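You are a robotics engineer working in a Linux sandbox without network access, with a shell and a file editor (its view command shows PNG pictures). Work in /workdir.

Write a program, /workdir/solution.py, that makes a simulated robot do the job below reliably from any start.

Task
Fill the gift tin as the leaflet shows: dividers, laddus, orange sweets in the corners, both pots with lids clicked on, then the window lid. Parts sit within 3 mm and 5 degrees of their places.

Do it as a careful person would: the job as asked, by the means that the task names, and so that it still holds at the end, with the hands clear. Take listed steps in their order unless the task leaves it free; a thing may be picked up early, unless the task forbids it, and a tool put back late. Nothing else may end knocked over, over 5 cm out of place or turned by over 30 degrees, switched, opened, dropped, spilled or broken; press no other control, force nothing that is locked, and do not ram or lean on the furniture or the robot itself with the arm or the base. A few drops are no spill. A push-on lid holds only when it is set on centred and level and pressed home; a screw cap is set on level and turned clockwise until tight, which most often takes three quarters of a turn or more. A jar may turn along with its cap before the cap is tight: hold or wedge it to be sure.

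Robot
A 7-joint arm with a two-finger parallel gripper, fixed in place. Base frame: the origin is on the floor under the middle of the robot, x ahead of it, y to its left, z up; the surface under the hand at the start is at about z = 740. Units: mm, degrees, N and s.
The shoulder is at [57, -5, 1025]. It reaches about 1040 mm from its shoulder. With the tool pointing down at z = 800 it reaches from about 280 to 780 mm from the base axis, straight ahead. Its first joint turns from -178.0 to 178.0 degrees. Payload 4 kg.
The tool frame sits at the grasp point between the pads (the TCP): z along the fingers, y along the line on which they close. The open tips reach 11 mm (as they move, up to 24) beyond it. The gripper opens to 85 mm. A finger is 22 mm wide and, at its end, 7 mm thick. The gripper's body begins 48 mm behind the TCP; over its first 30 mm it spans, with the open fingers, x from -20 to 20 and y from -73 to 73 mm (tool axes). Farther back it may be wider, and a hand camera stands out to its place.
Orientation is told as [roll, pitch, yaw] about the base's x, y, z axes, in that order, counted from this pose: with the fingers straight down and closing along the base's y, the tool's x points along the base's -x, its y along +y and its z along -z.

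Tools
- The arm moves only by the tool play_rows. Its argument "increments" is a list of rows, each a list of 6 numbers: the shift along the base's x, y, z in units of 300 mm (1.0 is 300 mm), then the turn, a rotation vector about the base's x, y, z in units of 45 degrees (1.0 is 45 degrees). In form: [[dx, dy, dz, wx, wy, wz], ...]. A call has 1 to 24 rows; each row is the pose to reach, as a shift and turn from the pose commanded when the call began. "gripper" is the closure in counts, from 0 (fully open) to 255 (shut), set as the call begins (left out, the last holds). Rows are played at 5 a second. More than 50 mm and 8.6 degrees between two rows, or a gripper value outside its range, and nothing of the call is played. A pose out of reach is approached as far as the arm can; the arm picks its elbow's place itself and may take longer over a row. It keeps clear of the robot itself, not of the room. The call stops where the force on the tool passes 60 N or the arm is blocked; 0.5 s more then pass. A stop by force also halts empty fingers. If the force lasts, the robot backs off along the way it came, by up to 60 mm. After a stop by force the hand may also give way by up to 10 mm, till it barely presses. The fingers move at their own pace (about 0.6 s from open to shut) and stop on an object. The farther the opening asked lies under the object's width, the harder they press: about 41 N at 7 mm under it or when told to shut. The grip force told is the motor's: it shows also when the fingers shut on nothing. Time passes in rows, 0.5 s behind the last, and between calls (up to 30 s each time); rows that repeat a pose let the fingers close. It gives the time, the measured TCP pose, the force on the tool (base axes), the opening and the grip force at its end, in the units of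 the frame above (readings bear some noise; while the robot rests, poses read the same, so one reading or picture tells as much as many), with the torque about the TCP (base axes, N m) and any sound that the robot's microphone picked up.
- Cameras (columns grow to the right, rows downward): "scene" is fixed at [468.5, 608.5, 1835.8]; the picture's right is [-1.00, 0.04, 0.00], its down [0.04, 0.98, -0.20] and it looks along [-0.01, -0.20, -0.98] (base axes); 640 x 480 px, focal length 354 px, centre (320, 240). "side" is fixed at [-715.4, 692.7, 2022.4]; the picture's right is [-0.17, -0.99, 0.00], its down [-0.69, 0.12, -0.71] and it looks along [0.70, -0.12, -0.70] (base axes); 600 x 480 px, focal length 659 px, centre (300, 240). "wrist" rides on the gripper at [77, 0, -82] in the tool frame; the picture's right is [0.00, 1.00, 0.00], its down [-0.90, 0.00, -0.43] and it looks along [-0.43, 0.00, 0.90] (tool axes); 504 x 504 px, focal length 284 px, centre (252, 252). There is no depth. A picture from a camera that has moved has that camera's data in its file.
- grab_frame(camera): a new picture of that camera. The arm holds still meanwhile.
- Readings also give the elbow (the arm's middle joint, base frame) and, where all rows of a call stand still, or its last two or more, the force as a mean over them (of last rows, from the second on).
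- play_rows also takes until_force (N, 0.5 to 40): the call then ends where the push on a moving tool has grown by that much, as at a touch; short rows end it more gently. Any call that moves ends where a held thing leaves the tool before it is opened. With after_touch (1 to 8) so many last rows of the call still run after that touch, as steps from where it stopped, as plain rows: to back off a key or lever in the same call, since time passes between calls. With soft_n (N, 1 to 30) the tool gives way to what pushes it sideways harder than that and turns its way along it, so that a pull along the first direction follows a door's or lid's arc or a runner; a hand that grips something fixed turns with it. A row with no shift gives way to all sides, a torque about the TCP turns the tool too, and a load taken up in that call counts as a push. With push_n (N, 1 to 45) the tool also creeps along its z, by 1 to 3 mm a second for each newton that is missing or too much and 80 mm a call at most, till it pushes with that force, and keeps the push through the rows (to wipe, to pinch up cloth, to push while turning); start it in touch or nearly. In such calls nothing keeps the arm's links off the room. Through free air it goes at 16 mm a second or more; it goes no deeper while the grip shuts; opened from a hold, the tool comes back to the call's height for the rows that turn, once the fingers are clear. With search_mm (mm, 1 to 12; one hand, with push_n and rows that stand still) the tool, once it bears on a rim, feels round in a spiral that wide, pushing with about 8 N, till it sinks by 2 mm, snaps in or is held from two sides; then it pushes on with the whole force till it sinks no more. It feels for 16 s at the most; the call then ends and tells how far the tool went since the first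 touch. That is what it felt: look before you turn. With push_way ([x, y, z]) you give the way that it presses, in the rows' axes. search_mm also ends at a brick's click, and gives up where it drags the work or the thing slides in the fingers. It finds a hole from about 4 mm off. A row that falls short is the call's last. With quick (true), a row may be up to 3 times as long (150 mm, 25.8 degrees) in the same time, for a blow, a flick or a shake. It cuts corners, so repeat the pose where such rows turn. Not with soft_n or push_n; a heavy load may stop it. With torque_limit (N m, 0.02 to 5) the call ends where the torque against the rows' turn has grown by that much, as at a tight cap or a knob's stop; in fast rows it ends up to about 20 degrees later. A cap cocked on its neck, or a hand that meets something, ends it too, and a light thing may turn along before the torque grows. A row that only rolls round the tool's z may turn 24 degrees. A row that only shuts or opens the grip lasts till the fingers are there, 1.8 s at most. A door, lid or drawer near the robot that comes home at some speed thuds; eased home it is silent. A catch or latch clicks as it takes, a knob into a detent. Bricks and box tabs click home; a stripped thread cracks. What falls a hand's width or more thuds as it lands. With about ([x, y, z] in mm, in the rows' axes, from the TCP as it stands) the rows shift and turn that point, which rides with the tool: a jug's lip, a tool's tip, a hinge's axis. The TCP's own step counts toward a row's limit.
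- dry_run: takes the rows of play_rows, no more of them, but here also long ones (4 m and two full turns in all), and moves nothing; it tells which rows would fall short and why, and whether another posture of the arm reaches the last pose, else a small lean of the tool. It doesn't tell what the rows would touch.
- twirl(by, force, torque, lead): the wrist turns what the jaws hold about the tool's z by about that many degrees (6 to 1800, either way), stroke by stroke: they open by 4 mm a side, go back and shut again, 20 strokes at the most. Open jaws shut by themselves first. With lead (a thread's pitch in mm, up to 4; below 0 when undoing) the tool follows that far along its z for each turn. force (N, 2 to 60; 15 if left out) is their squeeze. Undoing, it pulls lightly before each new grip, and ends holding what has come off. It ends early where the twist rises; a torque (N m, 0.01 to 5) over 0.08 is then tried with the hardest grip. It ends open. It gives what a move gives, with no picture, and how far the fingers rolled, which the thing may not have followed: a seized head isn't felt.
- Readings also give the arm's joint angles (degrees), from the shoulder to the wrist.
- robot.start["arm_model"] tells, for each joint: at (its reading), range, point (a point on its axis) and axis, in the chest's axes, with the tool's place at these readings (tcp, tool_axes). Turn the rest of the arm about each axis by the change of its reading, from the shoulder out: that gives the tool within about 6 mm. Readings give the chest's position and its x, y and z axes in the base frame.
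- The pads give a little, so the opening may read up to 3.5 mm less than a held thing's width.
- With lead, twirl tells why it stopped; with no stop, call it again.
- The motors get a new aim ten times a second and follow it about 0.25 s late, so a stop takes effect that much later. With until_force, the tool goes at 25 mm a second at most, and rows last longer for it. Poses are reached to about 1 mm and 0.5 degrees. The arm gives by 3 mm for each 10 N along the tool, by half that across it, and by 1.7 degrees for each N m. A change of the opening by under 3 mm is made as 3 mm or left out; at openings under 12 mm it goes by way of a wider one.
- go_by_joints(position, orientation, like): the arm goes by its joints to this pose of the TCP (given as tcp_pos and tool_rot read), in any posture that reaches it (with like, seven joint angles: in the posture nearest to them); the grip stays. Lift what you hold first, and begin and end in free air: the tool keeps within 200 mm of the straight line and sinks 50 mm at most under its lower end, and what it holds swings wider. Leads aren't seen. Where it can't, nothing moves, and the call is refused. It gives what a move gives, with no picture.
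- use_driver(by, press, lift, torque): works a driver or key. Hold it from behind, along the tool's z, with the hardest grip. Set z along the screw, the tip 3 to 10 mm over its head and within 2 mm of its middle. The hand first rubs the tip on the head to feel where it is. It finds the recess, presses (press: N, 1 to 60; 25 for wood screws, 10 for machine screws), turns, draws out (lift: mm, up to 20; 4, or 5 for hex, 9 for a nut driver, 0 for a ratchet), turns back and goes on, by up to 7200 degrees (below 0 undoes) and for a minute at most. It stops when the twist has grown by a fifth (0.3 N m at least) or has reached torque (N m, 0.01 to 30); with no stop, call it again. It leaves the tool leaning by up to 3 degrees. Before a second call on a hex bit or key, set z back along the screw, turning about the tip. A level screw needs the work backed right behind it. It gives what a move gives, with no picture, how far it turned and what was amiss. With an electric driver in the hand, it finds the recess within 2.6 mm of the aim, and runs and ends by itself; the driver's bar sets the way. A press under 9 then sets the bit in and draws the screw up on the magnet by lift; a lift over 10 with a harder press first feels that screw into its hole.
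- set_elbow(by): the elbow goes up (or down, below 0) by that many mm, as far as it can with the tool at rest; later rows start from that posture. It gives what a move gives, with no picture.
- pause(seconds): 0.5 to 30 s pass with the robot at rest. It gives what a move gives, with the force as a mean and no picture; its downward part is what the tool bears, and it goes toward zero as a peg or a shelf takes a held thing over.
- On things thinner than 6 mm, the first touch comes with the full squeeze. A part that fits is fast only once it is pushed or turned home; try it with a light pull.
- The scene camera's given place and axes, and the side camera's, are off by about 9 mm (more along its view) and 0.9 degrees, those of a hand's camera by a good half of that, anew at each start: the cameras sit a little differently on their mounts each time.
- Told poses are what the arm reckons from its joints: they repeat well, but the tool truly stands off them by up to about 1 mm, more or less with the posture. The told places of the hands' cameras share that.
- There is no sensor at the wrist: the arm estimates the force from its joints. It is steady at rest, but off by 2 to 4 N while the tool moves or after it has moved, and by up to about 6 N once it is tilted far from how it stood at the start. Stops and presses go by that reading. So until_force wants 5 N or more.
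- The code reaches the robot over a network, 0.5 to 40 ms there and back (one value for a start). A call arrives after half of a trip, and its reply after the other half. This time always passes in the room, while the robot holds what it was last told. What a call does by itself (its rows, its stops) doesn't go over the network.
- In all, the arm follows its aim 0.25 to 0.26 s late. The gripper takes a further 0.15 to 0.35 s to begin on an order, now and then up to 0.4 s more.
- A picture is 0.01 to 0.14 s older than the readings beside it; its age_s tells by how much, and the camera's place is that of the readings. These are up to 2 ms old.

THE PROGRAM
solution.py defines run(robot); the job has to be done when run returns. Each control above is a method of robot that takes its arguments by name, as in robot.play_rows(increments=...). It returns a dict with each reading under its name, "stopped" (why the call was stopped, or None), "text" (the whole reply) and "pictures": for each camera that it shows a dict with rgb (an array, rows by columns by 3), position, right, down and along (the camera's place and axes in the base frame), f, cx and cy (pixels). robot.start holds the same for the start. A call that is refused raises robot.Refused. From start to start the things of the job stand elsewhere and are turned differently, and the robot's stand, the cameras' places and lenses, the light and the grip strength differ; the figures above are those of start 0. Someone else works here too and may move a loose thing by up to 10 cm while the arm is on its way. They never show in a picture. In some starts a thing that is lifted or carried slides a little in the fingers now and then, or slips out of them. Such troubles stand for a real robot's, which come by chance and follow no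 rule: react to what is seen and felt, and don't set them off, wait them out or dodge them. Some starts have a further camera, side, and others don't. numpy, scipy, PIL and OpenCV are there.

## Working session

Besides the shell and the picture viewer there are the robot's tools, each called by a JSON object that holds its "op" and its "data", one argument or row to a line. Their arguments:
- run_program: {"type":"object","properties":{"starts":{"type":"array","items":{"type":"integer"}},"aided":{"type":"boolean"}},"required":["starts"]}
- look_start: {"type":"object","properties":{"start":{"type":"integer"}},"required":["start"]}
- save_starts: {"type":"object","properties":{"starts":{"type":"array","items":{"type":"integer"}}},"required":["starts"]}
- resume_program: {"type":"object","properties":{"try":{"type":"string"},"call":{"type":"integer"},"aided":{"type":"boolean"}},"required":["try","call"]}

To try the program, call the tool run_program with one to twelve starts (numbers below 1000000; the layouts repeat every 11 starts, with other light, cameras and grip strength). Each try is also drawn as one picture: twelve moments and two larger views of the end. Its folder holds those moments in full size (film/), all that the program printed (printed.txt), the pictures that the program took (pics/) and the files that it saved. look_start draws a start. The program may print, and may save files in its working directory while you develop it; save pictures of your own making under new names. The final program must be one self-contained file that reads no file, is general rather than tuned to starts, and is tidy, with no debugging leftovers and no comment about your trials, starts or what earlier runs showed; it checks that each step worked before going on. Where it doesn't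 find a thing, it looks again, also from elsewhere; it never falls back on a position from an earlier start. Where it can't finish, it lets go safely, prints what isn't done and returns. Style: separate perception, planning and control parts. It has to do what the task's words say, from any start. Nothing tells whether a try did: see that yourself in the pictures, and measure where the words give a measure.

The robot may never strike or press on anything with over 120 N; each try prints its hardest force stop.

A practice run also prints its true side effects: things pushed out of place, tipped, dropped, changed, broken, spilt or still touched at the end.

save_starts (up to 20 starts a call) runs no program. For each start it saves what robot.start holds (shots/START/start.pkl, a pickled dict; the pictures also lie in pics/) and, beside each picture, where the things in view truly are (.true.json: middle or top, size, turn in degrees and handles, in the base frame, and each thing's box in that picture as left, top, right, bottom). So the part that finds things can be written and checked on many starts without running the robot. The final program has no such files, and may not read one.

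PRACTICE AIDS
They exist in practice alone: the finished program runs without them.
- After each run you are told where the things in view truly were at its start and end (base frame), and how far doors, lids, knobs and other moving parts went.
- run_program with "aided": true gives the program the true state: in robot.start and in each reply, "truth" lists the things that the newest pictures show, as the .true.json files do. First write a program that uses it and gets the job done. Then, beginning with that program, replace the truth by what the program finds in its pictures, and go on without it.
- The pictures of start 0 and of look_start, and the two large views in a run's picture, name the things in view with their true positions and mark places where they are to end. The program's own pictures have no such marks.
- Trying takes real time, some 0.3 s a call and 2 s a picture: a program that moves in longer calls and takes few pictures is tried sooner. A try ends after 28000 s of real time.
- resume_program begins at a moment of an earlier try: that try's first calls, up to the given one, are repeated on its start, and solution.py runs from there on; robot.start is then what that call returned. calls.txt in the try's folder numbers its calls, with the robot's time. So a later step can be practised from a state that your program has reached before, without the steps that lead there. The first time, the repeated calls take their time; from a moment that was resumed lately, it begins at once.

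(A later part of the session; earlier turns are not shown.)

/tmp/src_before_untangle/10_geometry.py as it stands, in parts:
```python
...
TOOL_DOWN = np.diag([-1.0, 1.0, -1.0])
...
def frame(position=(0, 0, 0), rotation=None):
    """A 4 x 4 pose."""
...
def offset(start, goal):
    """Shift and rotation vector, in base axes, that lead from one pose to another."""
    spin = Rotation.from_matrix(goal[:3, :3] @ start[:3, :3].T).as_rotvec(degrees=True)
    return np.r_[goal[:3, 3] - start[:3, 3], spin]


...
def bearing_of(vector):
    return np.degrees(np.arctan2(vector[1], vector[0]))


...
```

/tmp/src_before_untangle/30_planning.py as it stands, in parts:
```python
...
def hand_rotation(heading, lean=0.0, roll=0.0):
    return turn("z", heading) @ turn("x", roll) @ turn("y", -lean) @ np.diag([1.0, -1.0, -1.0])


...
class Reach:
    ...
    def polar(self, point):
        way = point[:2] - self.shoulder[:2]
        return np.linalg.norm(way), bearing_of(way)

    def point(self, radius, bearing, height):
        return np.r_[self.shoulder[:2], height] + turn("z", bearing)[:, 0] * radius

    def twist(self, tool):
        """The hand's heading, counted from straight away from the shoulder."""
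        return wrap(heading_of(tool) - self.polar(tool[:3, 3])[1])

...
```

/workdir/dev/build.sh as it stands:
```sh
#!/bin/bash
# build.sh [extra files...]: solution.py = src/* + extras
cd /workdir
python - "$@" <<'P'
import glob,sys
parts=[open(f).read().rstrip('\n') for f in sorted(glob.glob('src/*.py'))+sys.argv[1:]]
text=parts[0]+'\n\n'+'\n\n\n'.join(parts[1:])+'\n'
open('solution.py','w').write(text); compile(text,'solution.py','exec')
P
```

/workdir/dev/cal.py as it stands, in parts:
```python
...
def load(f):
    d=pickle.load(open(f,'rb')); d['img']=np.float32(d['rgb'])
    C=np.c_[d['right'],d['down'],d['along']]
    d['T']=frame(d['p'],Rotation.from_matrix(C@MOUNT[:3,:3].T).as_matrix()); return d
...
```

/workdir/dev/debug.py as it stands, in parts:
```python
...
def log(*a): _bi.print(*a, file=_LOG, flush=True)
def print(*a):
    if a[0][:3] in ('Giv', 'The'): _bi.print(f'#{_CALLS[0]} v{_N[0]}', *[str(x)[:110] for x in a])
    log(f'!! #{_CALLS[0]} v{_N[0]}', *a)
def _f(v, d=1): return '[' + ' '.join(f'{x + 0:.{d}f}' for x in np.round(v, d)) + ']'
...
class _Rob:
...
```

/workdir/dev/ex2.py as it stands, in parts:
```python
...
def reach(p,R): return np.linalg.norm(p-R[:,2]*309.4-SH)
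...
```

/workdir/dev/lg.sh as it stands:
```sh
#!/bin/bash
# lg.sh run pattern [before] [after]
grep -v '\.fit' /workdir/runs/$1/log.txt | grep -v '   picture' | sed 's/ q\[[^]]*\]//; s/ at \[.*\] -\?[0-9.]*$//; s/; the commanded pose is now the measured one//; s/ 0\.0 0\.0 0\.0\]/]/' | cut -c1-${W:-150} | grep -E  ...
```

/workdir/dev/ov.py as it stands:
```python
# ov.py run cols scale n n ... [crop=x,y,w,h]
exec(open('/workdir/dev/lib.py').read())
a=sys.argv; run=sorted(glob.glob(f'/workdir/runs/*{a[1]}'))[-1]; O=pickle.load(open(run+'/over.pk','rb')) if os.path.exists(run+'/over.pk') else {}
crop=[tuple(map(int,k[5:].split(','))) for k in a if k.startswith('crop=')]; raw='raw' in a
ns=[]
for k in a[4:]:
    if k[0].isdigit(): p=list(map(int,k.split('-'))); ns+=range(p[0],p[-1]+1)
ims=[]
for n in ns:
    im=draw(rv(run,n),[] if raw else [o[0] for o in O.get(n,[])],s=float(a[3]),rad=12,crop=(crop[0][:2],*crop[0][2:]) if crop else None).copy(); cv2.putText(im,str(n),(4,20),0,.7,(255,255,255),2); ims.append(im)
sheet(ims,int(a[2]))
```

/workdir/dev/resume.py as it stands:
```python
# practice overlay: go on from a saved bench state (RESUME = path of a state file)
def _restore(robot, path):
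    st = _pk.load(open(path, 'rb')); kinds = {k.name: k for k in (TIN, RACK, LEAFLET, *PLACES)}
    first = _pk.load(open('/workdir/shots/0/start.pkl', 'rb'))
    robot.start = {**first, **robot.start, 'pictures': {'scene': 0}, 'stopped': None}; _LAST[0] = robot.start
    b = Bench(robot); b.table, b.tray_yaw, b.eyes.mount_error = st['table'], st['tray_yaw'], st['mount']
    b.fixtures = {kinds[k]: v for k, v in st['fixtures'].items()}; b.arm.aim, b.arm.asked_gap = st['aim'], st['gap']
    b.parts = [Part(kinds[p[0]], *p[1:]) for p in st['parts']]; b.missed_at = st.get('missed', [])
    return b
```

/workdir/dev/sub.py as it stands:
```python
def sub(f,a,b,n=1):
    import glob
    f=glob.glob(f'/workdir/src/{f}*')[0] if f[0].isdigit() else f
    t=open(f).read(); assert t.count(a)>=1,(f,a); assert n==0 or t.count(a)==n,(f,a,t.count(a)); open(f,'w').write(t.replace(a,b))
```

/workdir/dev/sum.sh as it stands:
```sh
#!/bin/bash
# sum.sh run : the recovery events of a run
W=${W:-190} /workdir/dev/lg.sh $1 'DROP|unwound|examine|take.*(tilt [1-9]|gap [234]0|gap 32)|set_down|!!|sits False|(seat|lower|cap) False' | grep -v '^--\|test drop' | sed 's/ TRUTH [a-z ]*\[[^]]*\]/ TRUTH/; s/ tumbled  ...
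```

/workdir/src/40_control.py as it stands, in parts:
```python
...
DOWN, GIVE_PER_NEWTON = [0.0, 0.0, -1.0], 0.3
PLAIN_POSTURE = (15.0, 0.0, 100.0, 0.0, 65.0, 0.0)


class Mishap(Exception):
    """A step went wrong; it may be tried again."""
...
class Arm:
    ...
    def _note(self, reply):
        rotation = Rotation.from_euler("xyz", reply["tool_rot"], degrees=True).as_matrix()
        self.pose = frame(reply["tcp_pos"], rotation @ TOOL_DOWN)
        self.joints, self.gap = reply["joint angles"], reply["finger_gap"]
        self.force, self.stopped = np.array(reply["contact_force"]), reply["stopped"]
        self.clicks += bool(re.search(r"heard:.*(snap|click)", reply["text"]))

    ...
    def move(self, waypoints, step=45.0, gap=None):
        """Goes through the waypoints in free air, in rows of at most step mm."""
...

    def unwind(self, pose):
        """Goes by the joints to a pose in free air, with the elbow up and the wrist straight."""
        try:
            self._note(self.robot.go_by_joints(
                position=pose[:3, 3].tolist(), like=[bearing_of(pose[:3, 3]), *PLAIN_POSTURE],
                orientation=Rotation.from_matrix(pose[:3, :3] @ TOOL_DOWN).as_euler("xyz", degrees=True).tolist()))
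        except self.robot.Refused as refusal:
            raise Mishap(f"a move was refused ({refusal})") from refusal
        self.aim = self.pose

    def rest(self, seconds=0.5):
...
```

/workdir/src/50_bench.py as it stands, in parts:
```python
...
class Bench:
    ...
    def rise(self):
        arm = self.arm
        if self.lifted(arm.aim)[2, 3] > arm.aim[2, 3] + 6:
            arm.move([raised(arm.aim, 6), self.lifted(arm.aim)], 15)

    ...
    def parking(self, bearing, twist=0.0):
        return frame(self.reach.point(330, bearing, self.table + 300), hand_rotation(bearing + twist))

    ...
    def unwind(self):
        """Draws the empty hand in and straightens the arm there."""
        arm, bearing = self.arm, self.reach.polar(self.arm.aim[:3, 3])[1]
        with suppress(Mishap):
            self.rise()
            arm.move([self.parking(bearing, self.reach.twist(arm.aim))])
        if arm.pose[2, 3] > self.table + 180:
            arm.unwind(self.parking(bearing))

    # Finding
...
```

```bash
cd /workdir; cat > /tmp/x.py <<'P'
def run(robot):
    import pickle
    robot=_Rob(robot); b=_restore(robot,'/workdir/runs/025_start35/state_550.pk'); arm=b.arm
    bearing=b.reach.polar(arm.aim[:3,3])[1]
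    def go(pose, like):
        try:
            k=dict(position=pose[:3,3].tolist(), orientation=Rotation.from_matrix(pose[:3, :3] @ TOOL_DOWN).as_euler("xyz", degrees=True).tolist())
            if like is not None: k['like']=[float(v) for v in like]
            r=robot.go_by_joints(**k); arm._note(r); arm.aim=arm.pose; log('ok',_f(arm.joints,0),_f(offset(pose,arm.pose)),r['time'],r['stopped']); return True
        except robot.Refused as e: log('refused',e); return False
    b.rise(); arm.move([b.parking(bearing,b.reach.twist(arm.aim))])
    m=pickle.load(open('/workdir/shots/0/start.pkl','rb')); chest=np.array(m['chest position']); m=m['arm_model']
    def fk(q):
        T=np.eye(4)
        for a,p,d in zip(m['axis'],m['point'],np.array(q)-m['at']):
            R=Rotation.from_rotvec(np.array(a)*d,degrees=True).as_matrix(); T=T@frame(p-R@p,R)
        return frame(chest)@T@frame(m['tcp'],Rotation.from_matrix(np.array(m['tool_axes']).T).as_matrix())
    log(_f(offset(fk(arm.joints),arm.pose)))
    plain=np.array([bearing,15,0,100,0,65,0]); log('plain',_f(fk(plain)[:3,3]))
    q0=np.array(arm.joints)
    for t in np.linspace(0,1,7): log(_f(fk(q0+t*(plain-q0))[:3,3],0))
    for name,lean,r,h in (('a',70,600,400),('b',90,700,500),('c',45,500,400)):
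        log(name)
        if go(frame(b.reach.point(r,bearing,b.table+h),hand_rotation(bearing,lean)),[bearing,15,0,100,0,0,0]): break
    else:
        for t in (1/3,2/3,1):
            q=q0+t*(plain-q0); go(fk(q),q)
    go(b.parking(bearing),plain)
P
dev/build.sh dev/debug.py dev/resume.py /tmp/x.py
```

```text
(no output)
```

{"op": "resume_program", "data": {
  "try": "025_start35",
  "call": 550
}}

```text
start 35: the program ran to its end; ended at 990 s after 3 calls; force stops 0; side effects: none; picture: runs/027_start35/film.png
truly, at the start (base frame, mm): long divider middle [575.0, -389.0, 762.0], turned -1.0 degrees; long divider middle [575.0, -416.0, 762.0], turned -1.0 degrees; short divider middle [574.0, -443.0, 762.0], turned -1.0 degrees; short divider middle [574.0, -470.0, 762.0], turned -1.0 degrees; short divider middle [573.0, -497.0, 762.0], turned -1.0 degrees; rava laddu middle [590.0, 222.0, 762.0], turned -102.0 degrees; rava laddu middle [576.0, 157.0, 762.0], turned -102.0 degrees; rava laddu middle [562.0, 91.0, 762.0], turned -102.0 degrees; rava laddu middle [548.0, 26.0, 762.0], turned -102.0 degrees; rava laddu middle [656.0, 208.0, 762.0], turned -102.0 degrees; rava laddu middle [642.0, 142.0, 762.0], turned -102.0 degrees; kesari sweet middle [628.0, 77.0, 762.0], turned -102.0 degrees; kesari sweet middle [614.0, 11.0, 762.0], turned -102.0 degrees; kesari sweet middle [723.0, 194.0, 762.0], turned -102.0 degrees; kesari sweet middle [709.0, 128.0, 762.0], turned -102.0 degrees; nut powder pot middle [695.0, 63.0, 760.0], turned -102.0 degrees
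truly, at the end (base frame, mm): long divider middle [661.0, -201.0, 760.0], turned 90.0 degrees; long divider middle [611.0, -201.0, 760.0], turned -90.0 degrees; short divider middle [636.0, -252.0, 760.0], turned 0.0 degrees; short divider middle [636.0, -151.0, 760.0], turned 0.0 degrees; short divider middle [636.0, -202.0, 760.0], turned 0.0 degrees; rava laddu middle [584.0, -227.0, 768.0], turned -90.0 degrees; rava laddu middle [576.0, 157.0, 762.0], turned -102.0 degrees; rava laddu middle [562.0, 91.0, 762.0], turned -102.0 degrees; rava laddu middle [548.0, 26.0, 762.0], turned -102.0 degrees; rava laddu middle [586.0, -176.0, 768.0], turned -90.0 degrees; rava laddu middle [688.0, -175.0, 768.0], turned 134.0 degrees; kesari sweet middle [628.0, 77.0, 762.0], turned -102.0 degrees; kesari sweet middle [614.0, 11.0, 762.0], turned -102.0 degrees; kesari sweet middle [723.0, 194.0, 762.0], turned -102.0 degrees; kesari sweet middle [709.0, 128.0, 762.0], turned -102.0 degrees; nut powder pot middle [636.0, -176.0, 766.0], turned -89.0 degrees
```

```bash
cd /workdir; cut -c1-220 runs/027_start35/log.txt | head -30
```

```text
   #1 n=7 z=1040.0 e[-0.2 -0.2 -0.1 0.1 -0.3 0.1] F[0 -1 0] gap 84.8/85 g0 q[-82 43 -106 102 -139 -92 129] 
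[0.0 0.0 0.2 0.0 0.0 0.1]
plain [421.9 -155.6 988.7]
[363 -132 1040]
[532 -195 1032]
[661 -207 1080]
[725 -144 1111]
[701 -72 1075]
[591 -74 1005]
[422 -156 989]
a
ok [-40 10 -18 119 -9 -19 11] [-0.3 -0.2 0.1 -0.1 -0.2 -0.3] 984.5 None
ok [-35 4 -12 103 1 72 0] [-0.4 -0.3 0.2 0.2 -0.3 0.0] 989.8 None
```

```bash
cd /workdir; cat > /tmp/e.py <<'P'
exec(open('/workdir/dev/sub.py').read())
sub('50', '''        """Draws the empty hand in and straightens the arm there."""''', '''        """Draws the empty hand in, and straightens the arm by way of a pose in which the wrist is stretched out."""''')
sub('50', '''            arm.unwind(self.parking(bearing))
''', '''            arm.swing(frame(self.reach.point(600, bearing, self.table + 400), hand_rotation(bearing, 70)), 0)
            arm.swing(self.parking(bearing), 70)
''')
sub('40', '''    def unwind(self, pose):
        """Goes by the joints to a pose in free air, with the elbow up and the wrist straight."""
        try:
            self._note(self.robot.go_by_joints(
                position=pose[:3, 3].tolist(), like=[bearing_of(pose[:3, 3]), *PLAIN_POSTURE],
                orientation=Rotation.from_matrix(pose[:3, :3] @ TOOL_DOWN).as_euler("xyz", degrees=True).tolist()))
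        except self.robot.Refused as refusal:
            raise Mishap(f"a move was refused ({refusal})") from refusal
        self.aim = self.pose
''', '''    def swing(self, pose, wrist_bend):
        """Goes by the joints to a pose in free air, with the elbow up; stays put if there is no way."""
        orientation = Rotation.from_matrix(pose[:3, :3] @ TOOL_DOWN).as_euler("xyz", degrees=True)
        posture = [float(bearing_of(pose[:3, 3])), 15, 0, 100, 0, wrist_bend, 0]
        with suppress(self.robot.Refused):
            self._note(self.robot.go_by_joints(position=pose[:3, 3].tolist(), orientation=orientation.tolist(), like=posture))
            self.aim = self.pose
''')
sub('40', '''PLAIN_POSTURE = (15.0, 0.0, 100.0, 0.0, 65.0, 0.0)
''', '')
P
python /tmp/e.py; dev/build.sh dev/debug.py
```

```text
(no output)
```

{"op": "run_program", "data": {
  "starts": [44,45,46,47,48,49],
  "aided": true
}}

```text
start 44: the program ran to its end; ended at 737 s after 336 calls; force stops 0; side effects: none; picture: runs/028_start44/film.png
truly, at the start (base frame, mm): long divider middle [643.0, 304.0, 762.0], turned 33.0 degrees; long divider middle [658.0, 282.0, 762.0], turned 33.0 degrees; short divider middle [673.0, 259.0, 762.0], turned 33.0 degrees; short divider middle [687.0, 236.0, 762.0], turned 33.0 degrees; short divider middle [702.0, 214.0, 762.0], turned 33.0 degrees; rava laddu middle [134.0, 655.0, 762.0], turned -42.0 degrees; rava laddu middle [184.0, 609.0, 762.0], turned -42.0 degrees; rava laddu middle [233.0, 564.0, 762.0], turned -42.0 degrees; rava laddu middle [283.0, 519.0, 762.0], turned -42.0 degrees; rava laddu middle [180.0, 705.0, 762.0], turned -42.0 degrees; rava laddu middle [230.0, 660.0, 762.0], turned -42.0 degrees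; kesari sweet middle [279.0, 614.0, 762.0], turned -42.0 degrees; kesari sweet middle [328.0, 569.0, 762.0], turned -42.0 degrees; kesari sweet middle [226.0, 755.0, 762.0], turned -42.0 degrees; kesari sweet middle [276.0, 710.0, 762.0], turned -42.0 degrees; nut powder pot middle [325.0, 664.0, 760.0], turned -42.0 degrees
truly, at the end (base frame, mm): long divider middle [500.0, 431.0, 775.0], turned 134.0 degrees; long divider middle [528.0, 386.0, 769.0], turned 98.0 degrees; short divider middle [673.0, 259.0, 762.0], turned 33.0 degrees; short divider middle [687.0, 236.0, 762.0], turned 33.0 degrees; short divider middle [702.0, 214.0, 762.0], turned 33.0 degrees; rava laddu middle [134.0, 655.0, 762.0], turned -42.0 degrees; rava laddu middle [184.0, 609.0, 762.0], turned -42.0 degrees; rava laddu middle [233.0, 564.0, 762.0], turned -42.0 degrees; rava laddu middle [283.0, 519.0, 762.0], turned -42.0 degrees; rava laddu middle [180.0, 705.0, 762.0], turned -42.0 degrees; rava laddu middle [230.0, 660.0, 762.0], turned -42.0 degrees; kesari sweet middle [279.0, 614.0, 762.0], turned -42.0 degrees; kesari sweet middle [328.0, 569.0, 762.0], turned -42.0 degrees; kesari sweet middle [226.0, 755.0, 762.0], turned -42.0 degrees; kesari sweet middle [276.0, 710.0, 762.0], turned -42.0 degrees; nut powder pot middle [325.0, 664.0, 760.0], turned -42.0 degrees
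#335 v56 Giving up: a long divider keeps going wrong. Not done: long divider, short divider, pot, pot lid, laddu, orange sweet, window lid

start 45: the program ran to its end; ended at 864 s after 469 calls; force stops 0; side effects: none; picture: runs/028_start45/film.png
truly, at the start (base frame, mm): long divider middle [626.0, -321.0, 762.0], turned 5.0 degrees; long divider middle [628.0, -348.0, 762.0], turned 5.0 degrees; short divider middle [630.0, -375.0, 762.0], turned 5.0 degrees; short divider middle [632.0, -402.0, 762.0], turned 5.0 degrees; short divider middle [635.0, -428.0, 762.0], turned 5.0 degrees; rava laddu middle [614.0, 251.0, 762.0], turned -84.0 degrees; rava laddu middle [621.0, 184.0, 762.0], turned -84.0 degrees; rava laddu middle [628.0, 117.0, 762.0], turned -84.0 degrees; rava laddu middle [636.0, 51.0, 762.0], turned -84.0 degrees; rava laddu middle [681.0, 258.0, 762.0], turned -84.0 degrees; rava laddu middle [689.0, 192.0, 762.0], turned -84.0 degrees; kesari sweet middle [696.0, 125.0, 762.0], turned -84.0 degrees; kesari sweet middle [704.0, 58.0, 762.0], turned -84.0 degrees; kesari sweet middle [749.0, 266.0, 762.0], turned -84.0 degrees; kesari sweet middle [756.0, 199.0, 762.0], turned -84.0 degrees; nut powder pot middle [764.0, 133.0, 760.0], turned -84.0 degrees
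truly, at the end (base frame, mm): long divider middle [662.0, -151.0, 760.0], turned 90.0 degrees; long divider middle [610.0, -151.0, 760.0], turned -90.0 degrees; short divider middle [637.0, -202.0, 760.0], turned 0.0 degrees; short divider middle [637.0, -100.0, 760.0], turned 0.0 degrees; short divider middle [636.0, -151.0, 760.0], turned 0.0 degrees; rava laddu middle [585.0, -176.0, 768.0], turned -90.0 degrees; rava laddu middle [687.0, -176.0, 768.0], turned -90.0 degrees; rava laddu middle [636.0, -74.0, 768.0], turned -89.0 degrees; rava laddu middle [636.0, -227.0, 768.0], turned -90.0 degrees; rava laddu middle [585.0, -125.0, 768.0], turned -90.0 degrees; rava laddu middle [687.0, -126.0, 768.0], turned -90.0 degrees; kesari sweet middle [585.0, -228.0, 768.0], turned -90.0 degrees; kesari sweet middle [685.0, -227.0, 768.0], turned -90.0 degrees; kesari sweet middle [584.0, -74.0, 768.0], turned -89.0 degrees; kesari sweet middle [688.0, -74.0, 768.0], turned -90.0 degrees; nut powder pot middle [637.0, -127.0, 766.0], turned -90.0 degrees
#468 v72 The tin is filled and closed.

start 46: the program ran to its end; ended at 893 s after 473 calls; force stops 0; side effects: none; picture: runs/028_start46/film.png
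truly, at the start (base frame, mm): long divider middle [575.0, -389.0, 762.0], turned -1.0 degrees; long divider middle [575.0, -416.0, 762.0], turned -1.0 degrees; short divider middle [574.0, -443.0, 762.0], turned -1.0 degrees; short divider middle [574.0, -470.0, 762.0], turned -1.0 degrees; short divider middle [573.0, -497.0, 762.0], turned -1.0 degrees; rava laddu middle [590.0, 222.0, 762.0], turned -102.0 degrees; rava laddu middle [576.0, 157.0, 762.0], turned -102.0 degrees; rava laddu middle [562.0, 91.0, 762.0], turned -102.0 degrees; rava laddu middle [548.0, 26.0, 762.0], turned -102.0 degrees; rava laddu middle [656.0, 208.0, 762.0], turned -102.0 degrees; rava laddu middle [642.0, 142.0, 762.0], turned -102.0 degrees; kesari sweet middle [628.0, 77.0, 762.0], turned -102.0 degrees; kesari sweet middle [614.0, 11.0, 762.0], turned -102.0 degrees; kesari sweet middle [723.0, 194.0, 762.0], turned -102.0 degrees; kesari sweet middle [709.0, 128.0, 762.0], turned -102.0 degrees; nut powder pot middle [695.0, 63.0, 760.0], turned -102.0 degrees
truly, at the end (base frame, mm): long divider middle [661.0, -199.0, 760.0], turned -90.0 degrees; long divider middle [609.0, -200.0, 760.0], turned -90.0 degrees; short divider middle [634.0, -251.0, 760.0], turned 0.0 degrees; short divider middle [635.0, -148.0, 760.0], turned 0.0 degrees; short divider middle [635.0, -199.0, 760.0], turned 0.0 degrees; rava laddu middle [580.0, -225.0, 768.0], turned -90.0 degrees; rava laddu middle [692.0, -224.0, 768.0], turned -89.0 degrees; rava laddu middle [630.0, -123.0, 768.0], turned -88.0 degrees; rava laddu middle [630.0, -276.0, 768.0], turned -88.0 degrees; rava laddu middle [580.0, -174.0, 768.0], turned -90.0 degrees; rava laddu middle [692.0, -173.0, 768.0],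 turned -88.0 degrees; kesari sweet middle [584.0, -276.0, 768.0], turned -89.0 degrees; kesari sweet middle [692.0, -276.0, 768.0], turned -89.0 degrees; kesari sweet middle [582.0, -123.0, 768.0], turned -91.0 degrees; kesari sweet middle [691.0, -123.0, 768.0], turned -99.0 degrees; nut powder pot middle [630.0, -174.0, 766.0], turned -89.0 degrees
#472 v72 The tin is filled and closed.

start 47: the program ran to its end; ended at 1205 s after 651 calls; force stops 0; side effects: none; picture: runs/028_start47/film.png
truly, at the start (base frame, mm): long divider middle [647.0, -261.0, 762.0], turned 1.0 degrees; long divider middle [647.0, -288.0, 762.0], turned 1.0 degrees; short divider middle [647.0, -315.0, 762.0], turned 1.0 degrees; short divider middle [648.0, -342.0, 762.0], turned 1.0 degrees; short divider middle [648.0, -369.0, 762.0], turned 1.0 degrees; rava laddu middle [557.0, 286.0, 762.0], turned -67.0 degrees; rava laddu middle [583.0, 224.0, 762.0], turned -67.0 degrees; rava laddu middle [609.0, 162.0, 762.0], turned -67.0 degrees; rava laddu middle [636.0, 101.0, 762.0], turned -67.0 degrees; rava laddu middle [619.0, 312.0, 762.0], turned -67.0 degrees; rava laddu middle [646.0, 251.0, 762.0], turned -67.0 degrees; kesari sweet middle [672.0, 189.0, 762.0], turned -67.0 degrees; kesari sweet middle [698.0, 127.0, 762.0], turned -67.0 degrees; kesari sweet middle [682.0, 339.0, 762.0], turned -67.0 degrees; kesari sweet middle [708.0, 277.0, 762.0], turned -67.0 degrees; nut powder pot middle [734.0, 216.0, 760.0], turned -67.0 degrees
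truly, at the end (base frame, mm): long divider middle [661.0, -101.0, 760.0], turned 90.0 degrees; long divider middle [610.0, -101.0, 760.0], turned 90.0 degrees; short divider middle [636.0, -152.0, 760.0], turned 0.0 degrees; short divider middle [636.0, -50.0, 760.0], turned 0.0 degrees; short divider middle [636.0, -101.0, 760.0], turned -1.0 degrees; rava laddu middle [636.0, -24.0, 768.0], turned -88.0 degrees; rava laddu middle [635.0, -178.0, 768.0], turned -90.0 degrees; rava laddu middle [687.0, -126.0, 768.0], turned -90.0 degrees; rava laddu middle [584.0, -127.0, 768.0], turned -91.0 degrees; rava laddu middle [585.0, -75.0, 768.0], turned -89.0 degrees; rava laddu middle [687.0, -75.0, 768.0], turned -90.0 degrees; kesari sweet middle [685.0, -178.0, 768.0], turned -90.0 degrees; kesari sweet middle [584.0, -177.0, 768.0], turned -91.0 degrees; kesari sweet middle [584.0, -23.0, 768.0], turned 124.0 degrees; kesari sweet middle [686.0, -25.0, 768.0], turned -92.0 degrees; nut powder pot middle [635.0, -126.0, 766.0], turned -90.0 degrees
#650 v107 The tin is filled and closed.

start 48: the program ran to its end; ended at 901 s after 471 calls; force stops 0; side effects: none; picture: runs/028_start48/film.png
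truly, at the start (base frame, mm): long divider middle [559.0, 402.0, 762.0], turned 45.0 degrees; long divider middle [578.0, 383.0, 762.0], turned 45.0 degrees; short divider middle [597.0, 364.0, 762.0], turned 45.0 degrees; short divider middle [617.0, 345.0, 762.0], turned 45.0 degrees; short divider middle [636.0, 326.0, 762.0], turned 45.0 degrees; rava laddu middle [45.0, 689.0, 762.0], turned -43.0 degrees; rava laddu middle [95.0, 644.0, 762.0], turned -43.0 degrees; rava laddu middle [144.0, 598.0, 762.0], turned -43.0 degrees; rava laddu middle [193.0, 553.0, 762.0], turned -43.0 degrees; rava laddu middle [91.0, 739.0, 762.0], turned -43.0 degrees; rava laddu middle [141.0, 694.0, 762.0], turned -43.0 degrees; kesari sweet middle [190.0, 648.0, 762.0], turned -43.0 degrees; kesari sweet middle [239.0, 603.0, 762.0], turned -43.0 degrees; kesari sweet middle [137.0, 789.0, 762.0], turned -43.0 degrees; kesari sweet middle [187.0, 744.0, 762.0], turned -43.0 degrees; nut powder pot middle [236.0, 699.0, 760.0], turned -43.0 degrees
truly, at the end (base frame, mm): long divider middle [467.0, 537.0, 760.0], turned 135.0 degrees; long divider middle [430.0, 501.0, 760.0], turned 135.0 degrees; short divider middle [485.0, 483.0, 760.0], turned 45.0 degrees; short divider middle [413.0, 556.0, 760.0], turned 45.0 degrees; short divider middle [448.0, 520.0, 760.0], turned 45.0 degrees; rava laddu middle [430.0, 466.0, 768.0], turned -45.0 degrees; rava laddu middle [503.0, 537.0, 768.0], turned -46.0 degrees; rava laddu middle [394.0, 574.0, 768.0], turned -44.0 degrees; rava laddu middle [502.0, 465.0, 768.0], turned -45.0 degrees; rava laddu middle [394.0, 502.0, 768.0], turned -45.0 degrees; rava laddu middle [466.0, 574.0, 768.0], turned -45.0 degrees;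 kesari sweet middle [465.0, 429.0, 768.0], turned -47.0 degrees; kesari sweet middle [538.0, 500.0, 768.0], turned -44.0 degrees; kesari sweet middle [358.0, 537.0, 768.0], turned -45.0 degrees; kesari sweet middle [430.0, 610.0, 768.0], turned -45.0 degrees; nut powder pot middle [432.0, 537.0, 766.0], turned -43.0 degrees
#470 v70 The tin is filled and closed.

start 49: the program ran to its end; ended at 1273 s after 713 calls; force stops 0; side effects: none; picture: runs/028_start49/film.png
truly, at the start (base frame, mm): long divider middle [621.0, 180.0, 762.0], turned 30.0 degrees; long divider middle [635.0, 156.0, 762.0], turned 30.0 degrees; short divider middle [648.0, 133.0, 762.0], turned 30.0 degrees; short divider middle [662.0, 110.0, 762.0], turned 30.0 degrees; short divider middle [675.0, 86.0, 762.0], turned 30.0 degrees; rava laddu middle [190.0, 540.0, 762.0], turned -37.0 degrees; rava laddu middle [244.0, 500.0, 762.0], turned -37.0 degrees; rava laddu middle [297.0, 459.0, 762.0], turned -37.0 degrees; rava laddu middle [351.0, 419.0, 762.0], turned -37.0 degrees; rava laddu middle [231.0, 594.0, 762.0], turned -37.0 degrees; rava laddu middle [285.0, 554.0, 762.0], turned -37.0 degrees; kesari sweet middle [338.0, 514.0, 762.0], turned -37.0 degrees; kesari sweet middle [392.0, 473.0, 762.0], turned -37.0 degrees; kesari sweet middle [272.0, 648.0, 762.0], turned -37.0 degrees; kesari sweet middle [326.0, 608.0, 762.0], turned -37.0 degrees; nut powder pot middle [379.0, 568.0, 760.0], turned -37.0 degrees
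truly, at the end (base frame, mm): long divider middle [608.0, 395.0, 760.0], turned 135.0 degrees; long divider middle [572.0, 359.0, 760.0], turned 135.0 degrees; short divider middle [626.0, 341.0, 760.0], turned 45.0 degrees; short divider middle [554.0, 414.0, 760.0], turned 45.0 degrees; short divider middle [590.0, 377.0, 760.0], turned 45.0 degrees; rava laddu middle [572.0, 323.0, 768.0], turned -45.0 degrees; rava laddu middle [646.0, 396.0, 768.0], turned -55.0 degrees; rava laddu middle [536.0, 432.0, 768.0], turned 104.0 degrees; rava laddu middle [643.0, 323.0, 768.0], turned -44.0 degrees; rava laddu middle [536.0, 360.0, 768.0], turned -45.0 degrees; rava laddu middle [608.0, 432.0, 768.0], turned -48.0 degrees; kesari sweet middle [608.0, 288.0, 768.0], turned -45.0 degrees; kesari sweet middle [681.0, 359.0, 768.0], turned -45.0 degrees; kesari sweet middle [499.0, 395.0, 768.0], turned -46.0 degrees; kesari sweet middle [572.0, 468.0, 768.0], turned -56.0 degrees; nut powder pot middle [571.0, 395.0, 766.0], turned -52.0 degrees
#712 v122 The tin is filled and closed.
```

```bash
cd /workdir; grep -v '\.fit\|picture' runs/028_start46/log.txt | sed -n '/===== window lid/,$p' | sed 's/ q\[[^]]*\]//' | cut -c1-150 | grep -v 'fit \(laddu\|orange\|pot\)'; dev/sum.sh 028_start46
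```

```text
===== window lid 0 t=818
   #443 n=3 z=865.6 e[0.5 0.8 -0.6 -0.1 -0.1 0.2] F[0 0 -3] gap 85.2/85 g0 
   fit rim v69 x[0.3 0.0 0.0 0.0 0.0 0.0] 173/182 c0.00 at [635.2 -200.7 739.9] 89.7
   #446 n=11 z=863.9 e[0.1 -0.8 0.3 0.0 0.0 -0.4] F[-1 2 -4] gap 85.2/85 g0 
   fit window lid v70 x[-0.4 -0.3 0.0 0.0 0.0 -0.1] 108/115 c1.00 at [924.8 -88.6 739.9] 35.3
  take window lid cost 20.6 at [924.8 -88.6 758.2] tilt 0 lean 48 roll -0 twist 42 rise 0.0 gap 50 spin 180 stretch 707 in hand [-27.9 0.0 36.8]
   #449 n=1 z=849.2 e[-0.3 0.4 0.6 0.0 0.0 -0.3] F[1 1 -4] gap 50.4/50 g0 
   #450 n=16 until=7 z=803.4 e[0.0 0.5 -0.2 0.1 0.0 0.3] F[-2 1 -2] gap 50.4/50 g0 
   #451 n=3 z=803.1 e[-0.1 0.2 -0.4 0.0 0.0 0.2] F[-1 2 -3] gap 26.0/0 g38 
   #452 n=5 z=864.5 e[-0.6 -0.2 -0.7 -0.1 0.2 0.1] F[0 0 -4] gap 26.0/0 g37 
   #453 n=24 z=860.8 e[0.0 -0.3 0.5 0.1 -0.1 -0.2] F[3 1 -2] gap 26.0/0 g38 
   TRUTH held nut powder pot [635.0, -175.0, 766.0] d[-0.3 25.9 -58.8] yaw -89.0 tilt 0
   fit window lid v71 x[0.3 -0.3 0.0 0.3 0.0 0.2] 89/97 c0.73 at [635.1 -201.2 797.8] -90.2
   #456 n=1 z=858.5 e[-0.1 0.3 0.2 0.0 0.3 0.0] F[2 1 -2] gap 26.0/0 g38 
   #457 n=5 until=6 z=846.4 e[0.0 -0.7 0.1 0.0 0.3 0.0] F[1 1 -1] gap 26.0/0 g38 
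   #458 n=17 z=843.5 e[0.2 0.2 0.1 -0.2 -0.1 0.0] F[3 1 -1] gap 26.0/0 g38 
   #459 n=17 z=840.8 e[0.6 0.7 0.3 -0.2 -0.1 0.0] F[3 0 -3] gap 26.0/0 g37 
   #460 n=17 z=837.9 e[0.7 0.2 0.1 -0.1 -0.1 0.0] F[4 -1 -3] gap 26.0/0 g38 
   #461 n=17 z=834.4 e[0.1 1.0 -0.5 -0.1 -0.1 0.1] F[2 0 -2] gap 26.0/0 g38 
   #462 n=17 z=831.5 e[0.1 0.8 0.1 0.0 -0.1 0.1] F[1 -1 -3] gap 26.0/0 g38 
   #463 n=17 z=829.3 e[-0.1 -0.4 0.8 0.0 -0.1 0.1] F[2 0 -3] gap 26.0/0 g38 
   #464 n=17 z=827.0 e[0.7 0.1 0.7 0.2 -0.1 0.1] F[1 1 -2] gap 26.0/0 g38 
   #465 n=6 until=6.0 z=821.5 e[0.2 0.5 4.2 0.0 -0.2 0.1] F[3 0 -1] gap 26.0/0 g38 stopped in row 6: touch
  seat True [0.2 0.5 0.2 0.0 -0.2 0.1]
   #466 n=3 z=821.5 e[0.1 0.4 0.0 0.0 -0.1 0.0] F[2 0 -1] gap 42.0/42 g0 
  unwind [37 86 87 79 -45 59 -61]
   #467 n=8 z=1039.1 e[-0.2 0.3 -0.8 0.1 -0.3 0.1] F[0 0 0] gap 42.0/42 g0 
  unwound [-24 4 -6 103 0 72 0] [373 -104 1040] None
   #470 n=8 z=918.7 e[0.2 -0.1 -0.5 0.1 0.7 -0.2] F[-1 2 -1] gap 85.2/85 g0 
   TRUTH placed short divider [635.0, -199.0, 760.0] d[-0.2 1.7 -25.1] yaw 0.0 tilt 0
   fit window lid v72 x[2.2 -0.6 0.0 0.0 0.0 0.2] 177/184 c0.88 at [635.7 -198.5 758.1] 90.0
  sits True window lid 0 [0.6 2.2 0.0 0.0 0.0 0.2]
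!! #472 v72 The tin is filled and closed.
   #473 n=9 z=1039.9 e[-0.5 0.4 0.0 0.0 -0.2 0.2] F[2 0 -2] gap 85.2/85 g0 
sits False pot lid 0 [2.0 -1.1 0.0]
sits False pot lid 1 [3.3 0.6 0.0]
sits False orange 1 [-2.3 -0.1 0.0]
unwound [-24 4 -6 103 0 72 0] [373 -104 1040] None
!! #472 v72 The tin is filled and closed.
```

```bash
cd /workdir; dev/sum.sh 028_start44 | cut -c1-140| head -40
```

```text
!! #38 v11 Long: stopped in row 4: the held thing left the tool.
examine long v13 [658 281 763] tilt 0 x 33 up 0 U TRUTH d[0.2 0.1 -1.5] tilt 1
!! #59 v16 Long: stopped in row 15: the held thing left the tool.
examine long v18 at [552 371 741] none
examine long v21 at [345 521 741] none
seat False [2.9 -0.7 8.2 0.6 -0.2 -0.5]
!! #158 v27 Long: no long divider shows in its place.
examine long v29 [501 428 773] tilt 11 x 134 up 78 T TRUTH d[-1.3 2.5 -2.1] tilt 7
examine long v32 [533 384 767] tilt 90 x 94 up 4 T TRUTH d[-0.1 0.3 -0.2] tilt 90
take long cost 3.8 at [501 428 773] tilt 11 lean -6 roll 9 twist 87 rise 0.0 gap 20
seat False [0.3 -0.4 8.4 -0.2 -0.7 0.0]
seat False [0.4 -0.5 8.5 0.0 -0.2 -0.2]
!! #272 v38 Long: no long divider shows in its place.
examine long v40 [501 430 773] tilt 9 x 134 up 85 T TRUTH d[-0.5 0.5 -2.3] tilt 7
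take long cost 5.4 at [501 430 773] tilt 9 lean 6 roll -7 twist -93 rise 0.0 gap 20
!! #291 v43 Long: the tin isn't where it was.
!! #299 v44 Long: the tin wasn't found.
!! #302 v45 Long: the tin wasn't found.
!! #305 v46 Long: the tin wasn't found.
!! #308 v47 Long: the tin wasn't found.
!! #311 v48 Long: the tin wasn't found.
!! #314 v49 Long: the tin wasn't found.
!! #317 v50 Long: the tin wasn't found.
!! #320 v51 Long: the tin wasn't found.
!! #323 v52 Long: the tin wasn't found.
!! #326 v53 Long: the tin wasn't found.
!! #329 v54 Long: the tin wasn't found.
!! #332 v55 Long: the tin wasn't found.
!! #335 v56 Long: the tin wasn't found.
!! #335 v56 Giving up: a long keeps going wrong. Not done: long divider, short divider, pot, pot lid, laddu, orange, window lid
```

```bash
cd /workdir; grep 'TRUTH placed' runs/028_start46/log.txt | sed 's/ *TRUTH placed //' | tail -14| cut -c1-90; python - <<'P'
import pickle
for n in (68,69,70,71,72):
    t=pickle.load(open(f'/workdir/runs/028_start46/v{n:03d}.pkl','rb'))['truth']
    print(n,[ (x['name'][:3],int(x['centre'][0]),int(x['centre'][1])) for x in t if 'centre' in x][:9])
P
ls runs/028_start46 runs/028_start46/film | grep -v 'pkl\|state' | tr '\n' ' '; tail -12 runs/028_start46/calls.txt | cut -c1-200
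```

```text
short divider [635.0, -201.0, 760.0] d[0.0 25.3 -20.4] yaw -1.0 tilt 0
short divider [635.0, -201.0, 760.0] d[0.3 25.2 -20.4] yaw -1.0 tilt 0
rava laddu [583.0, -175.0, 768.0] d[-1.3 -0.1 -0.5] yaw -90.0 tilt 0
rava laddu [687.0, -175.0, 768.0] d[1.0 0.5 -0.5] yaw -90.0 tilt 0
rava laddu [584.0, -226.0, 768.0] d[0.0 0.1 -0.5] yaw -90.0 tilt 0
rava laddu [686.0, -226.0, 768.0] d[-0.3 0.5 -0.5] yaw -91.0 tilt 0
rava laddu [636.0, -124.0, 768.0] d[0.5 0.4 -0.5] yaw -89.0 tilt 0
rava laddu [635.0, -277.0, 768.0] d[0.4 0.2 -0.5] yaw -89.0 tilt 0
kesari sweet [584.0, -124.0, 768.0] d[-0.7 -0.1 0.0] yaw -91.0 tilt 0
kesari sweet [685.0, -125.0, 768.0] d[-1.6 -0.6 0.0] yaw -90.0 tilt 0
kesari sweet [688.0, -125.0, 768.0] d[1.4 -0.7 0.0] yaw -97.0 tilt 0
kesari sweet [585.0, -276.0, 768.0] d[1.5 0.9 0.0] yaw -90.0 tilt 0
kesari sweet [684.0, -278.0, 768.0] d[-1.8 -0.3 0.0] yaw -90.0 tilt 0
short divider [635.0, -199.0, 760.0] d[-0.2 1.7 -25.1] yaw 0.0 tilt 0
68 [('lon', 661, -201), ('lon', 610, -201), ('sho', 635, -252), ('sho', 636, -150), ('sho', 635, -201), ('rav', 584, -226), ('rav', 686, -226), ('rav', 636, -124), ('rav', 635, -277)]
69 [('lon', 661, -201), ('lon', 610, -201), ('sho', 635, -252), ('sho', 636, -150), ('sho', 635, -201), ('rav', 584, -226), ('rav', 686, -226), ('rav', 636, -124), ('rav', 635, -277)]
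70 [('lon', 661, -201), ('lon', 610, -201), ('sho', 635, -252), ('sho', 636, -150), ('sho', 635, -201), ('rav', 584, -226), ('rav', 686, -226), ('rav', 636, -124), ('rav', 635, -277)]
71 [('lon', 661, -201), ('lon', 610, -201), ('sho', 635, -252), ('sho', 636, -150), ('sho', 635, -201), ('rav', 584, -226), ('rav', 686, -226), ('rav', 636, -124), ('rav', 635, -277)]
72 [('lon', 661, -199), ('lon', 609, -200), ('sho', 634, -251), ('sho', 635, -148), ('sho', 635, -199), ('rav', 580, -225), ('rav', 692, -224), ('rav', 630, -123), ('rav', 630, -276)]
runs/028_start46: calls.txt film film.png log.txt over.pk pics printed.txt solution.py  runs/028_start46/film: 00_0s.png 01_37s.png 02_63s.png 03_108s.png 04_155s.png 05_222s.png 06_281s.png 07_390s.png 08_541s.png 09_707s.png 10_786s.png 11_893s.png 462 862.0 s play_rows
463 866.2 s play_rows
464 870.1 s play_rows
465 872.1 s play_rows
466 873.6 s play_rows
467 875.9 s play_rows
468 882.0 s go_by_joints
469 887.3 s go_by_joints
470 889.4 s play_rows
471 890.4 s pause
472 890.5 s grab_frame
473 893.0 s play_rows
```

```bash
cd /workdir; python dev/ov.py 028_start46 2 1 71 72 raw; cp /tmp/m1.png /tmp/m46.png;  python dev/ov.py 028_start44 3 0.8 16 17 18 19 24 27 raw
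```

```text
(no output)
```

View /tmp/m46.png

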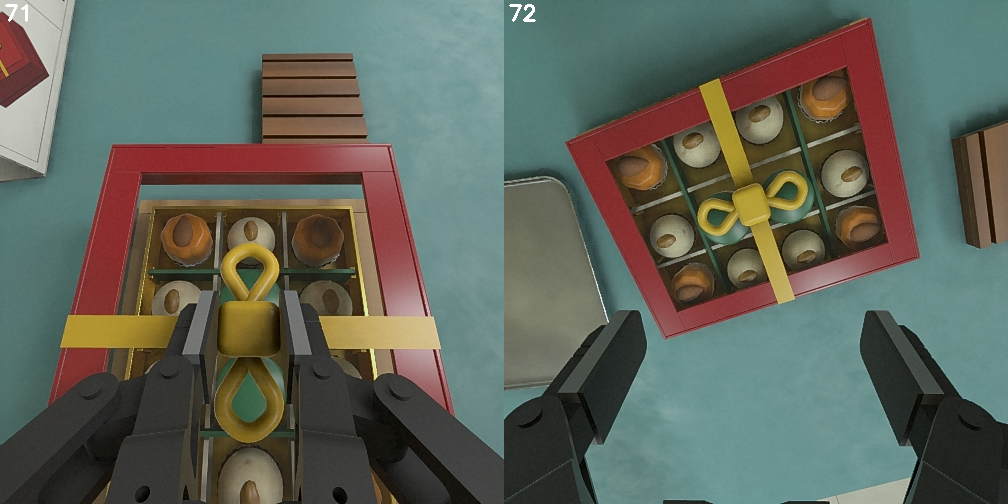

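View /tmp/m1.png

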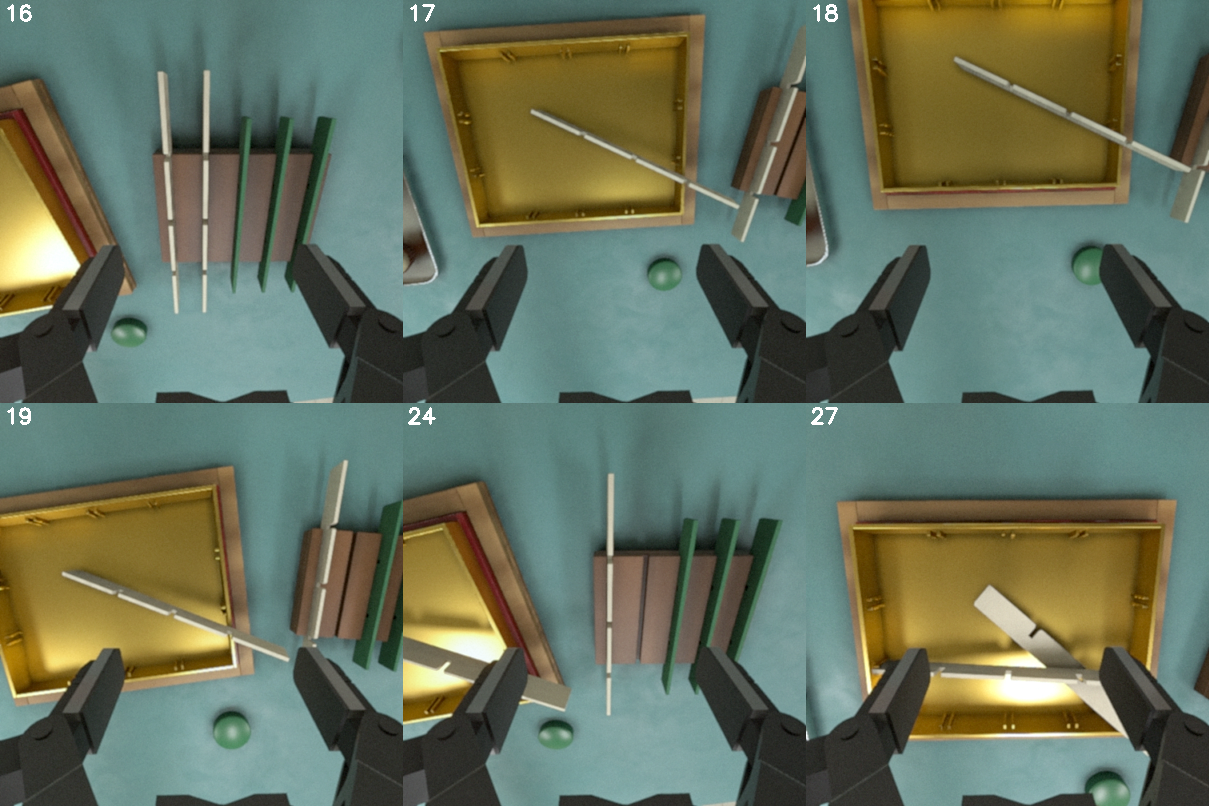

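```bash
cd /workdir; grep -v '\.fit' runs/028_start44/log.txt | sed -n '/#59 v16/,/#158 v27/p' | sed 's/ q\[[^]]*\]//' | cut -c1-140 | grep -v 'n=17' | head -50; grep -v '\.fit' runs/028_start44/log.txt | grep -B4 -A8 '#291 v43' | sed 's/ q\[[^]]*\]//' | cut -c1-140
```

```text
!! #59 v16 Long divider: stopped in row 15: the held thing left the tool; the commanded pose is now the measured one.
  forget long divider [525.2 413.1 741.3]
   #60 n=3 z=837.0 e[0.0 -0.1 0.1 -0.2 -0.1 0.0] F[0 0 0] gap 12.2/12 g0 
===== long divider 0 t=108
  search long divider [525 413 741]
   #61 n=13 z=900.9 e[-0.5 0.6 -0.4 -0.1 0.2 -0.2] F[-1 0 -1] gap 84.8/85 g0 
   picture 17 wrist call#63 by search scan look
   fit rack v17 x[-0.2 -11.2 0.0 0.0 0.0 0.8] 30/35 c0.00 at [673.0 257.5 741.3] 32.8
   fit long divider v17 x[-0.1 0.0 11.8 0.0 0.5 0.0] 7/88 c0.06 at [502.0 430.7 762.7] 134.9
   fit long divider v17 x[0.0 0.0 1.7 0.0 -1.1 0.0] 3/88 c0.04 at [538.0 466.8 752.6] 134.9
   #64 n=2 z=877.7 e[-0.4 -0.7 1.0 0.0 -0.1 0.1] F[-1 0 0] gap 84.8/85 g0 
   picture 18 wrist call#66 by search examine look
   #67 n=3 z=875.9 e[0.6 -0.5 -0.8 -0.3 0.1 0.1] F[-2 0 0] gap 84.8/85 g0 
   picture 19 wrist call#69 by search examine look
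   #70 n=3 z=876.6 e[-0.7 0.0 -0.1 0.3 0.0 0.1] F[-1 0 0] gap 84.8/85 g0 
   picture 20 wrist call#72 by search examine look
  examine long divider v18 at [552 371 741] none
   #73 n=10 z=876.7 e[0.3 0.2 0.0 -0.3 -0.2 -0.1] F[-2 0 0] gap 84.8/85 g0 
   picture 21 wrist call#75 by search examine look
   #76 n=3 z=875.7 e[-0.1 -0.2 -1.0 0.0 0.1 0.1] F[-2 0 -1] gap 84.8/85 g0 
   picture 22 wrist call#78 by search examine look
   #79 n=3 z=876.4 e[-0.2 -0.6 -0.3 0.3 -0.1 -0.1] F[-1 -1 1] gap 84.8/85 g0 
   picture 23 wrist call#81 by search examine look
  examine long divider v21 at [345 521 741] none
   #82 n=9 z=847.7 e[0.0 1.3 1.2 -0.1 -0.2 -0.2] F[0 -1 -1] gap 84.8/85 g0 
   picture 24 wrist call#84 by f fill_place approach
   fit long divider v24 x[-0.1 0.1 0.0 0.0 0.0 0.0] 86/88 c1.00 at [643.3 303.8 753.3] 32.8
  take long divider cost 0.9 at [643.3 303.8 763.3] tilt 0 lean 0 roll 0 twist 5 rise 6.0 gap 16 spin 0 stretch 678 in hand [-16.0 0.0 23.2]
   #85 n=1 z=837.4 e[0.5 0.2 -0.1 0.0 -0.1 -0.2] F[-1 0 0] gap 15.7/16 g0 
   #86 n=15 until=7 z=791.8 e[-0.1 0.0 -0.7 0.0 -0.1 -0.2] F[0 -1 0] gap 15.7/16 g0 
   #87 n=3 z=792.8 e[-0.1 0.1 0.5 0.0 -0.1 -0.1] F[0 -1 0] gap 2.9/0 g33 
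   #88 n=4 z=842.4 e[0.0 -0.5 -0.5 -0.2 0.0 -0.1] F[-1 0 -1] gap 2.9/0 g33 
   #89 n=21 z=823.1 e[0.9 1.0 2.7 -0.5 -0.8 0.2] F[0 0 4] gap 2.9/0 g34 
   #90 n=1 z=820.3 e[-0.1 0.8 -0.1 -0.5 -0.8 0.2] F[0 1 4] gap 2.9/0 g33 
   picture 25 wrist call#92 by fill_place transfer set_in
   TRUTH held long divider [502.0, 431.0, 791.0] d[-0.2 -0.2 0.1] yaw 135.0 tilt 5
   fit long divider v25 x[-0.9 0.0 0.6 0.0 0.0 0.5] 30/49 c1.00 at [502.9 430.5 781.6] 135.6
   fit rim v25 x[-0.1 0.1 0.0 0.0 0.0 -0.1] 81/92 c0.00 at [520.0 448.6 741.3] 134.8
   #93 n=1 z=817.8 e[0.2 0.5 0.0 -0.1 -0.1 0.2] F[0 -1 4] gap 2.9/0 g34 
   #94 n=2 until=6 z=817.7 e[0.3 0.5 2.9 0.1 -0.1 0.1] F[-1 -1 8] gap 2.9/0 g33 
   #116 n=7 until=6.0 z=798.0 e[2.9 -0.7 12.2 0.6 -0.2 -0.5] F[0 0 0] gap 2.9/0 g34 stopped in row 5: touch
  seat False [2.9 -0.7 8.2 0.6 -0.2 -0.5]
   #117 n=2 z=802.6 e[-0.3 0.0 -0.4 0.5 0.1 -0.5] F[-1 0 0] gap 2.9/0 g35 
   #118 n=4 z=843.5 e[0.6 -0.2 -0.1 0.3 0.1 -0.4] F[0 -2 0] gap 2.9/0 g34 
   #119 n=5 z=819.4 e[0.2 -0.6 -0.4 0.1 -0.1 -0.1] F[0 0 0] gap 2.9/0 g34 
   picture 26 wrist call#121 by fill_place transfer set_in
   TRUTH held long divider [502.0, 431.0, 794.0] d[-0.4 0.7 2.6] yaw 134.0 tilt 7
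   fit long divider v26 x[-0.9 -0.4 0.3 0.0 0.0 -0.1] 26/48 c0.96 at [503.3 430.0 781.7] 134.6
   fit rim v26 x[0.9 0.7 0.0 0.0 0.0 0.0] 79/93 c0.00 at [518.8 448.7 741.3] 134.8
   #122 n=1 z=817.4 e[-0.3 0.0 -0.1 0.1 -0.1 -0.1] F[0 0 0] gap 2.9/0 g34 
   picture 43 wrist call#291 by rescue transfer set_in
   TRUTH held long divider [500.0, 432.0, 789.0] d[-1.1 1.1 -2.0] yaw 134.0 tilt 0
   fit long divider v43 x[-1.1 0.2 0.4 0.0 0.0 0.0] 44/45 c1.00 at [501.6 429.9 781.4] 134.1
   fit rim v43 x[0.3 0.9 0.0 0.0 0.0 -0.9] 16/72 c0.00 at [518.9 448.4 741.3] 133.4
!! #291 v43 Long divider: the tin isn't where it was.
   #292 n=3 z=836.6 e[-0.2 -0.2 -0.2 -0.2 0.1 -0.2] F[-1 0 -1] gap 2.9/0 g34 
   #293 n=6 z=838.6 e[0.5 0.0 -0.2 0.1 -0.2 0.1] F[-1 -1 0] gap 2.9/0 g34 
   #294 n=18 until=6 z=799.0 e[1.1 0.0 5.2 0.5 0.4 0.2] F[-2 0 0] gap 2.9/0 g34 stopped in row 18: touch
  forget long divider [502.4 429.2 741.3]
   #295 n=3 z=798.9 e[-0.4 -0.1 -0.1 -0.1 0.2 0.1] F[-2 -1 -1] gap 12.2/12 g0 
===== long divider 0 t=704
   #296 n=3 z=829.5 e[-0.1 0.2 0.3 -0.1 0.1 0.1] F[-1 -2 0] gap 12.2/12 g0 
   #297 n=15 z=971.1 e[0.3 0.1 0.1 -0.1 -0.3 -0.3] F[0 -1 -1] gap 85.1/85 g0 
```

```bash
cd /workdir; grep -A6 '#297 n=15' runs/028_start44/log.txt | cut -c1-140; python dev/ov.py 028_start44 3 0.8 20 43 44
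```

```text
   #297 n=15 z=971.1 e[0.3 0.1 0.1 -0.1 -0.3 -0.3] F[0 -1 -1] gap 85.1/85 g0 q[55 38 20 69 -14 65 9] 
   picture 44 wrist call#299 by find find_tin look
   fit tin v44 x[1.9 1.7 0.0 0.0 0.0 -1.6] 145/288 c0.00 at [515.2 452.9 741.3] 134.4
!! #299 v44 Long divider: the tin wasn't found.
===== long divider 0 t=710
   #300 n=1 z=970.7 e[0.2 0.2 -0.3 -0.1 -0.3 -0.3] F[0 -1 -1] gap 85.1/85 g0 q[55 38 20 69 -14 65 9] 
   picture 45 wrist call#302 by find find_tin look
```

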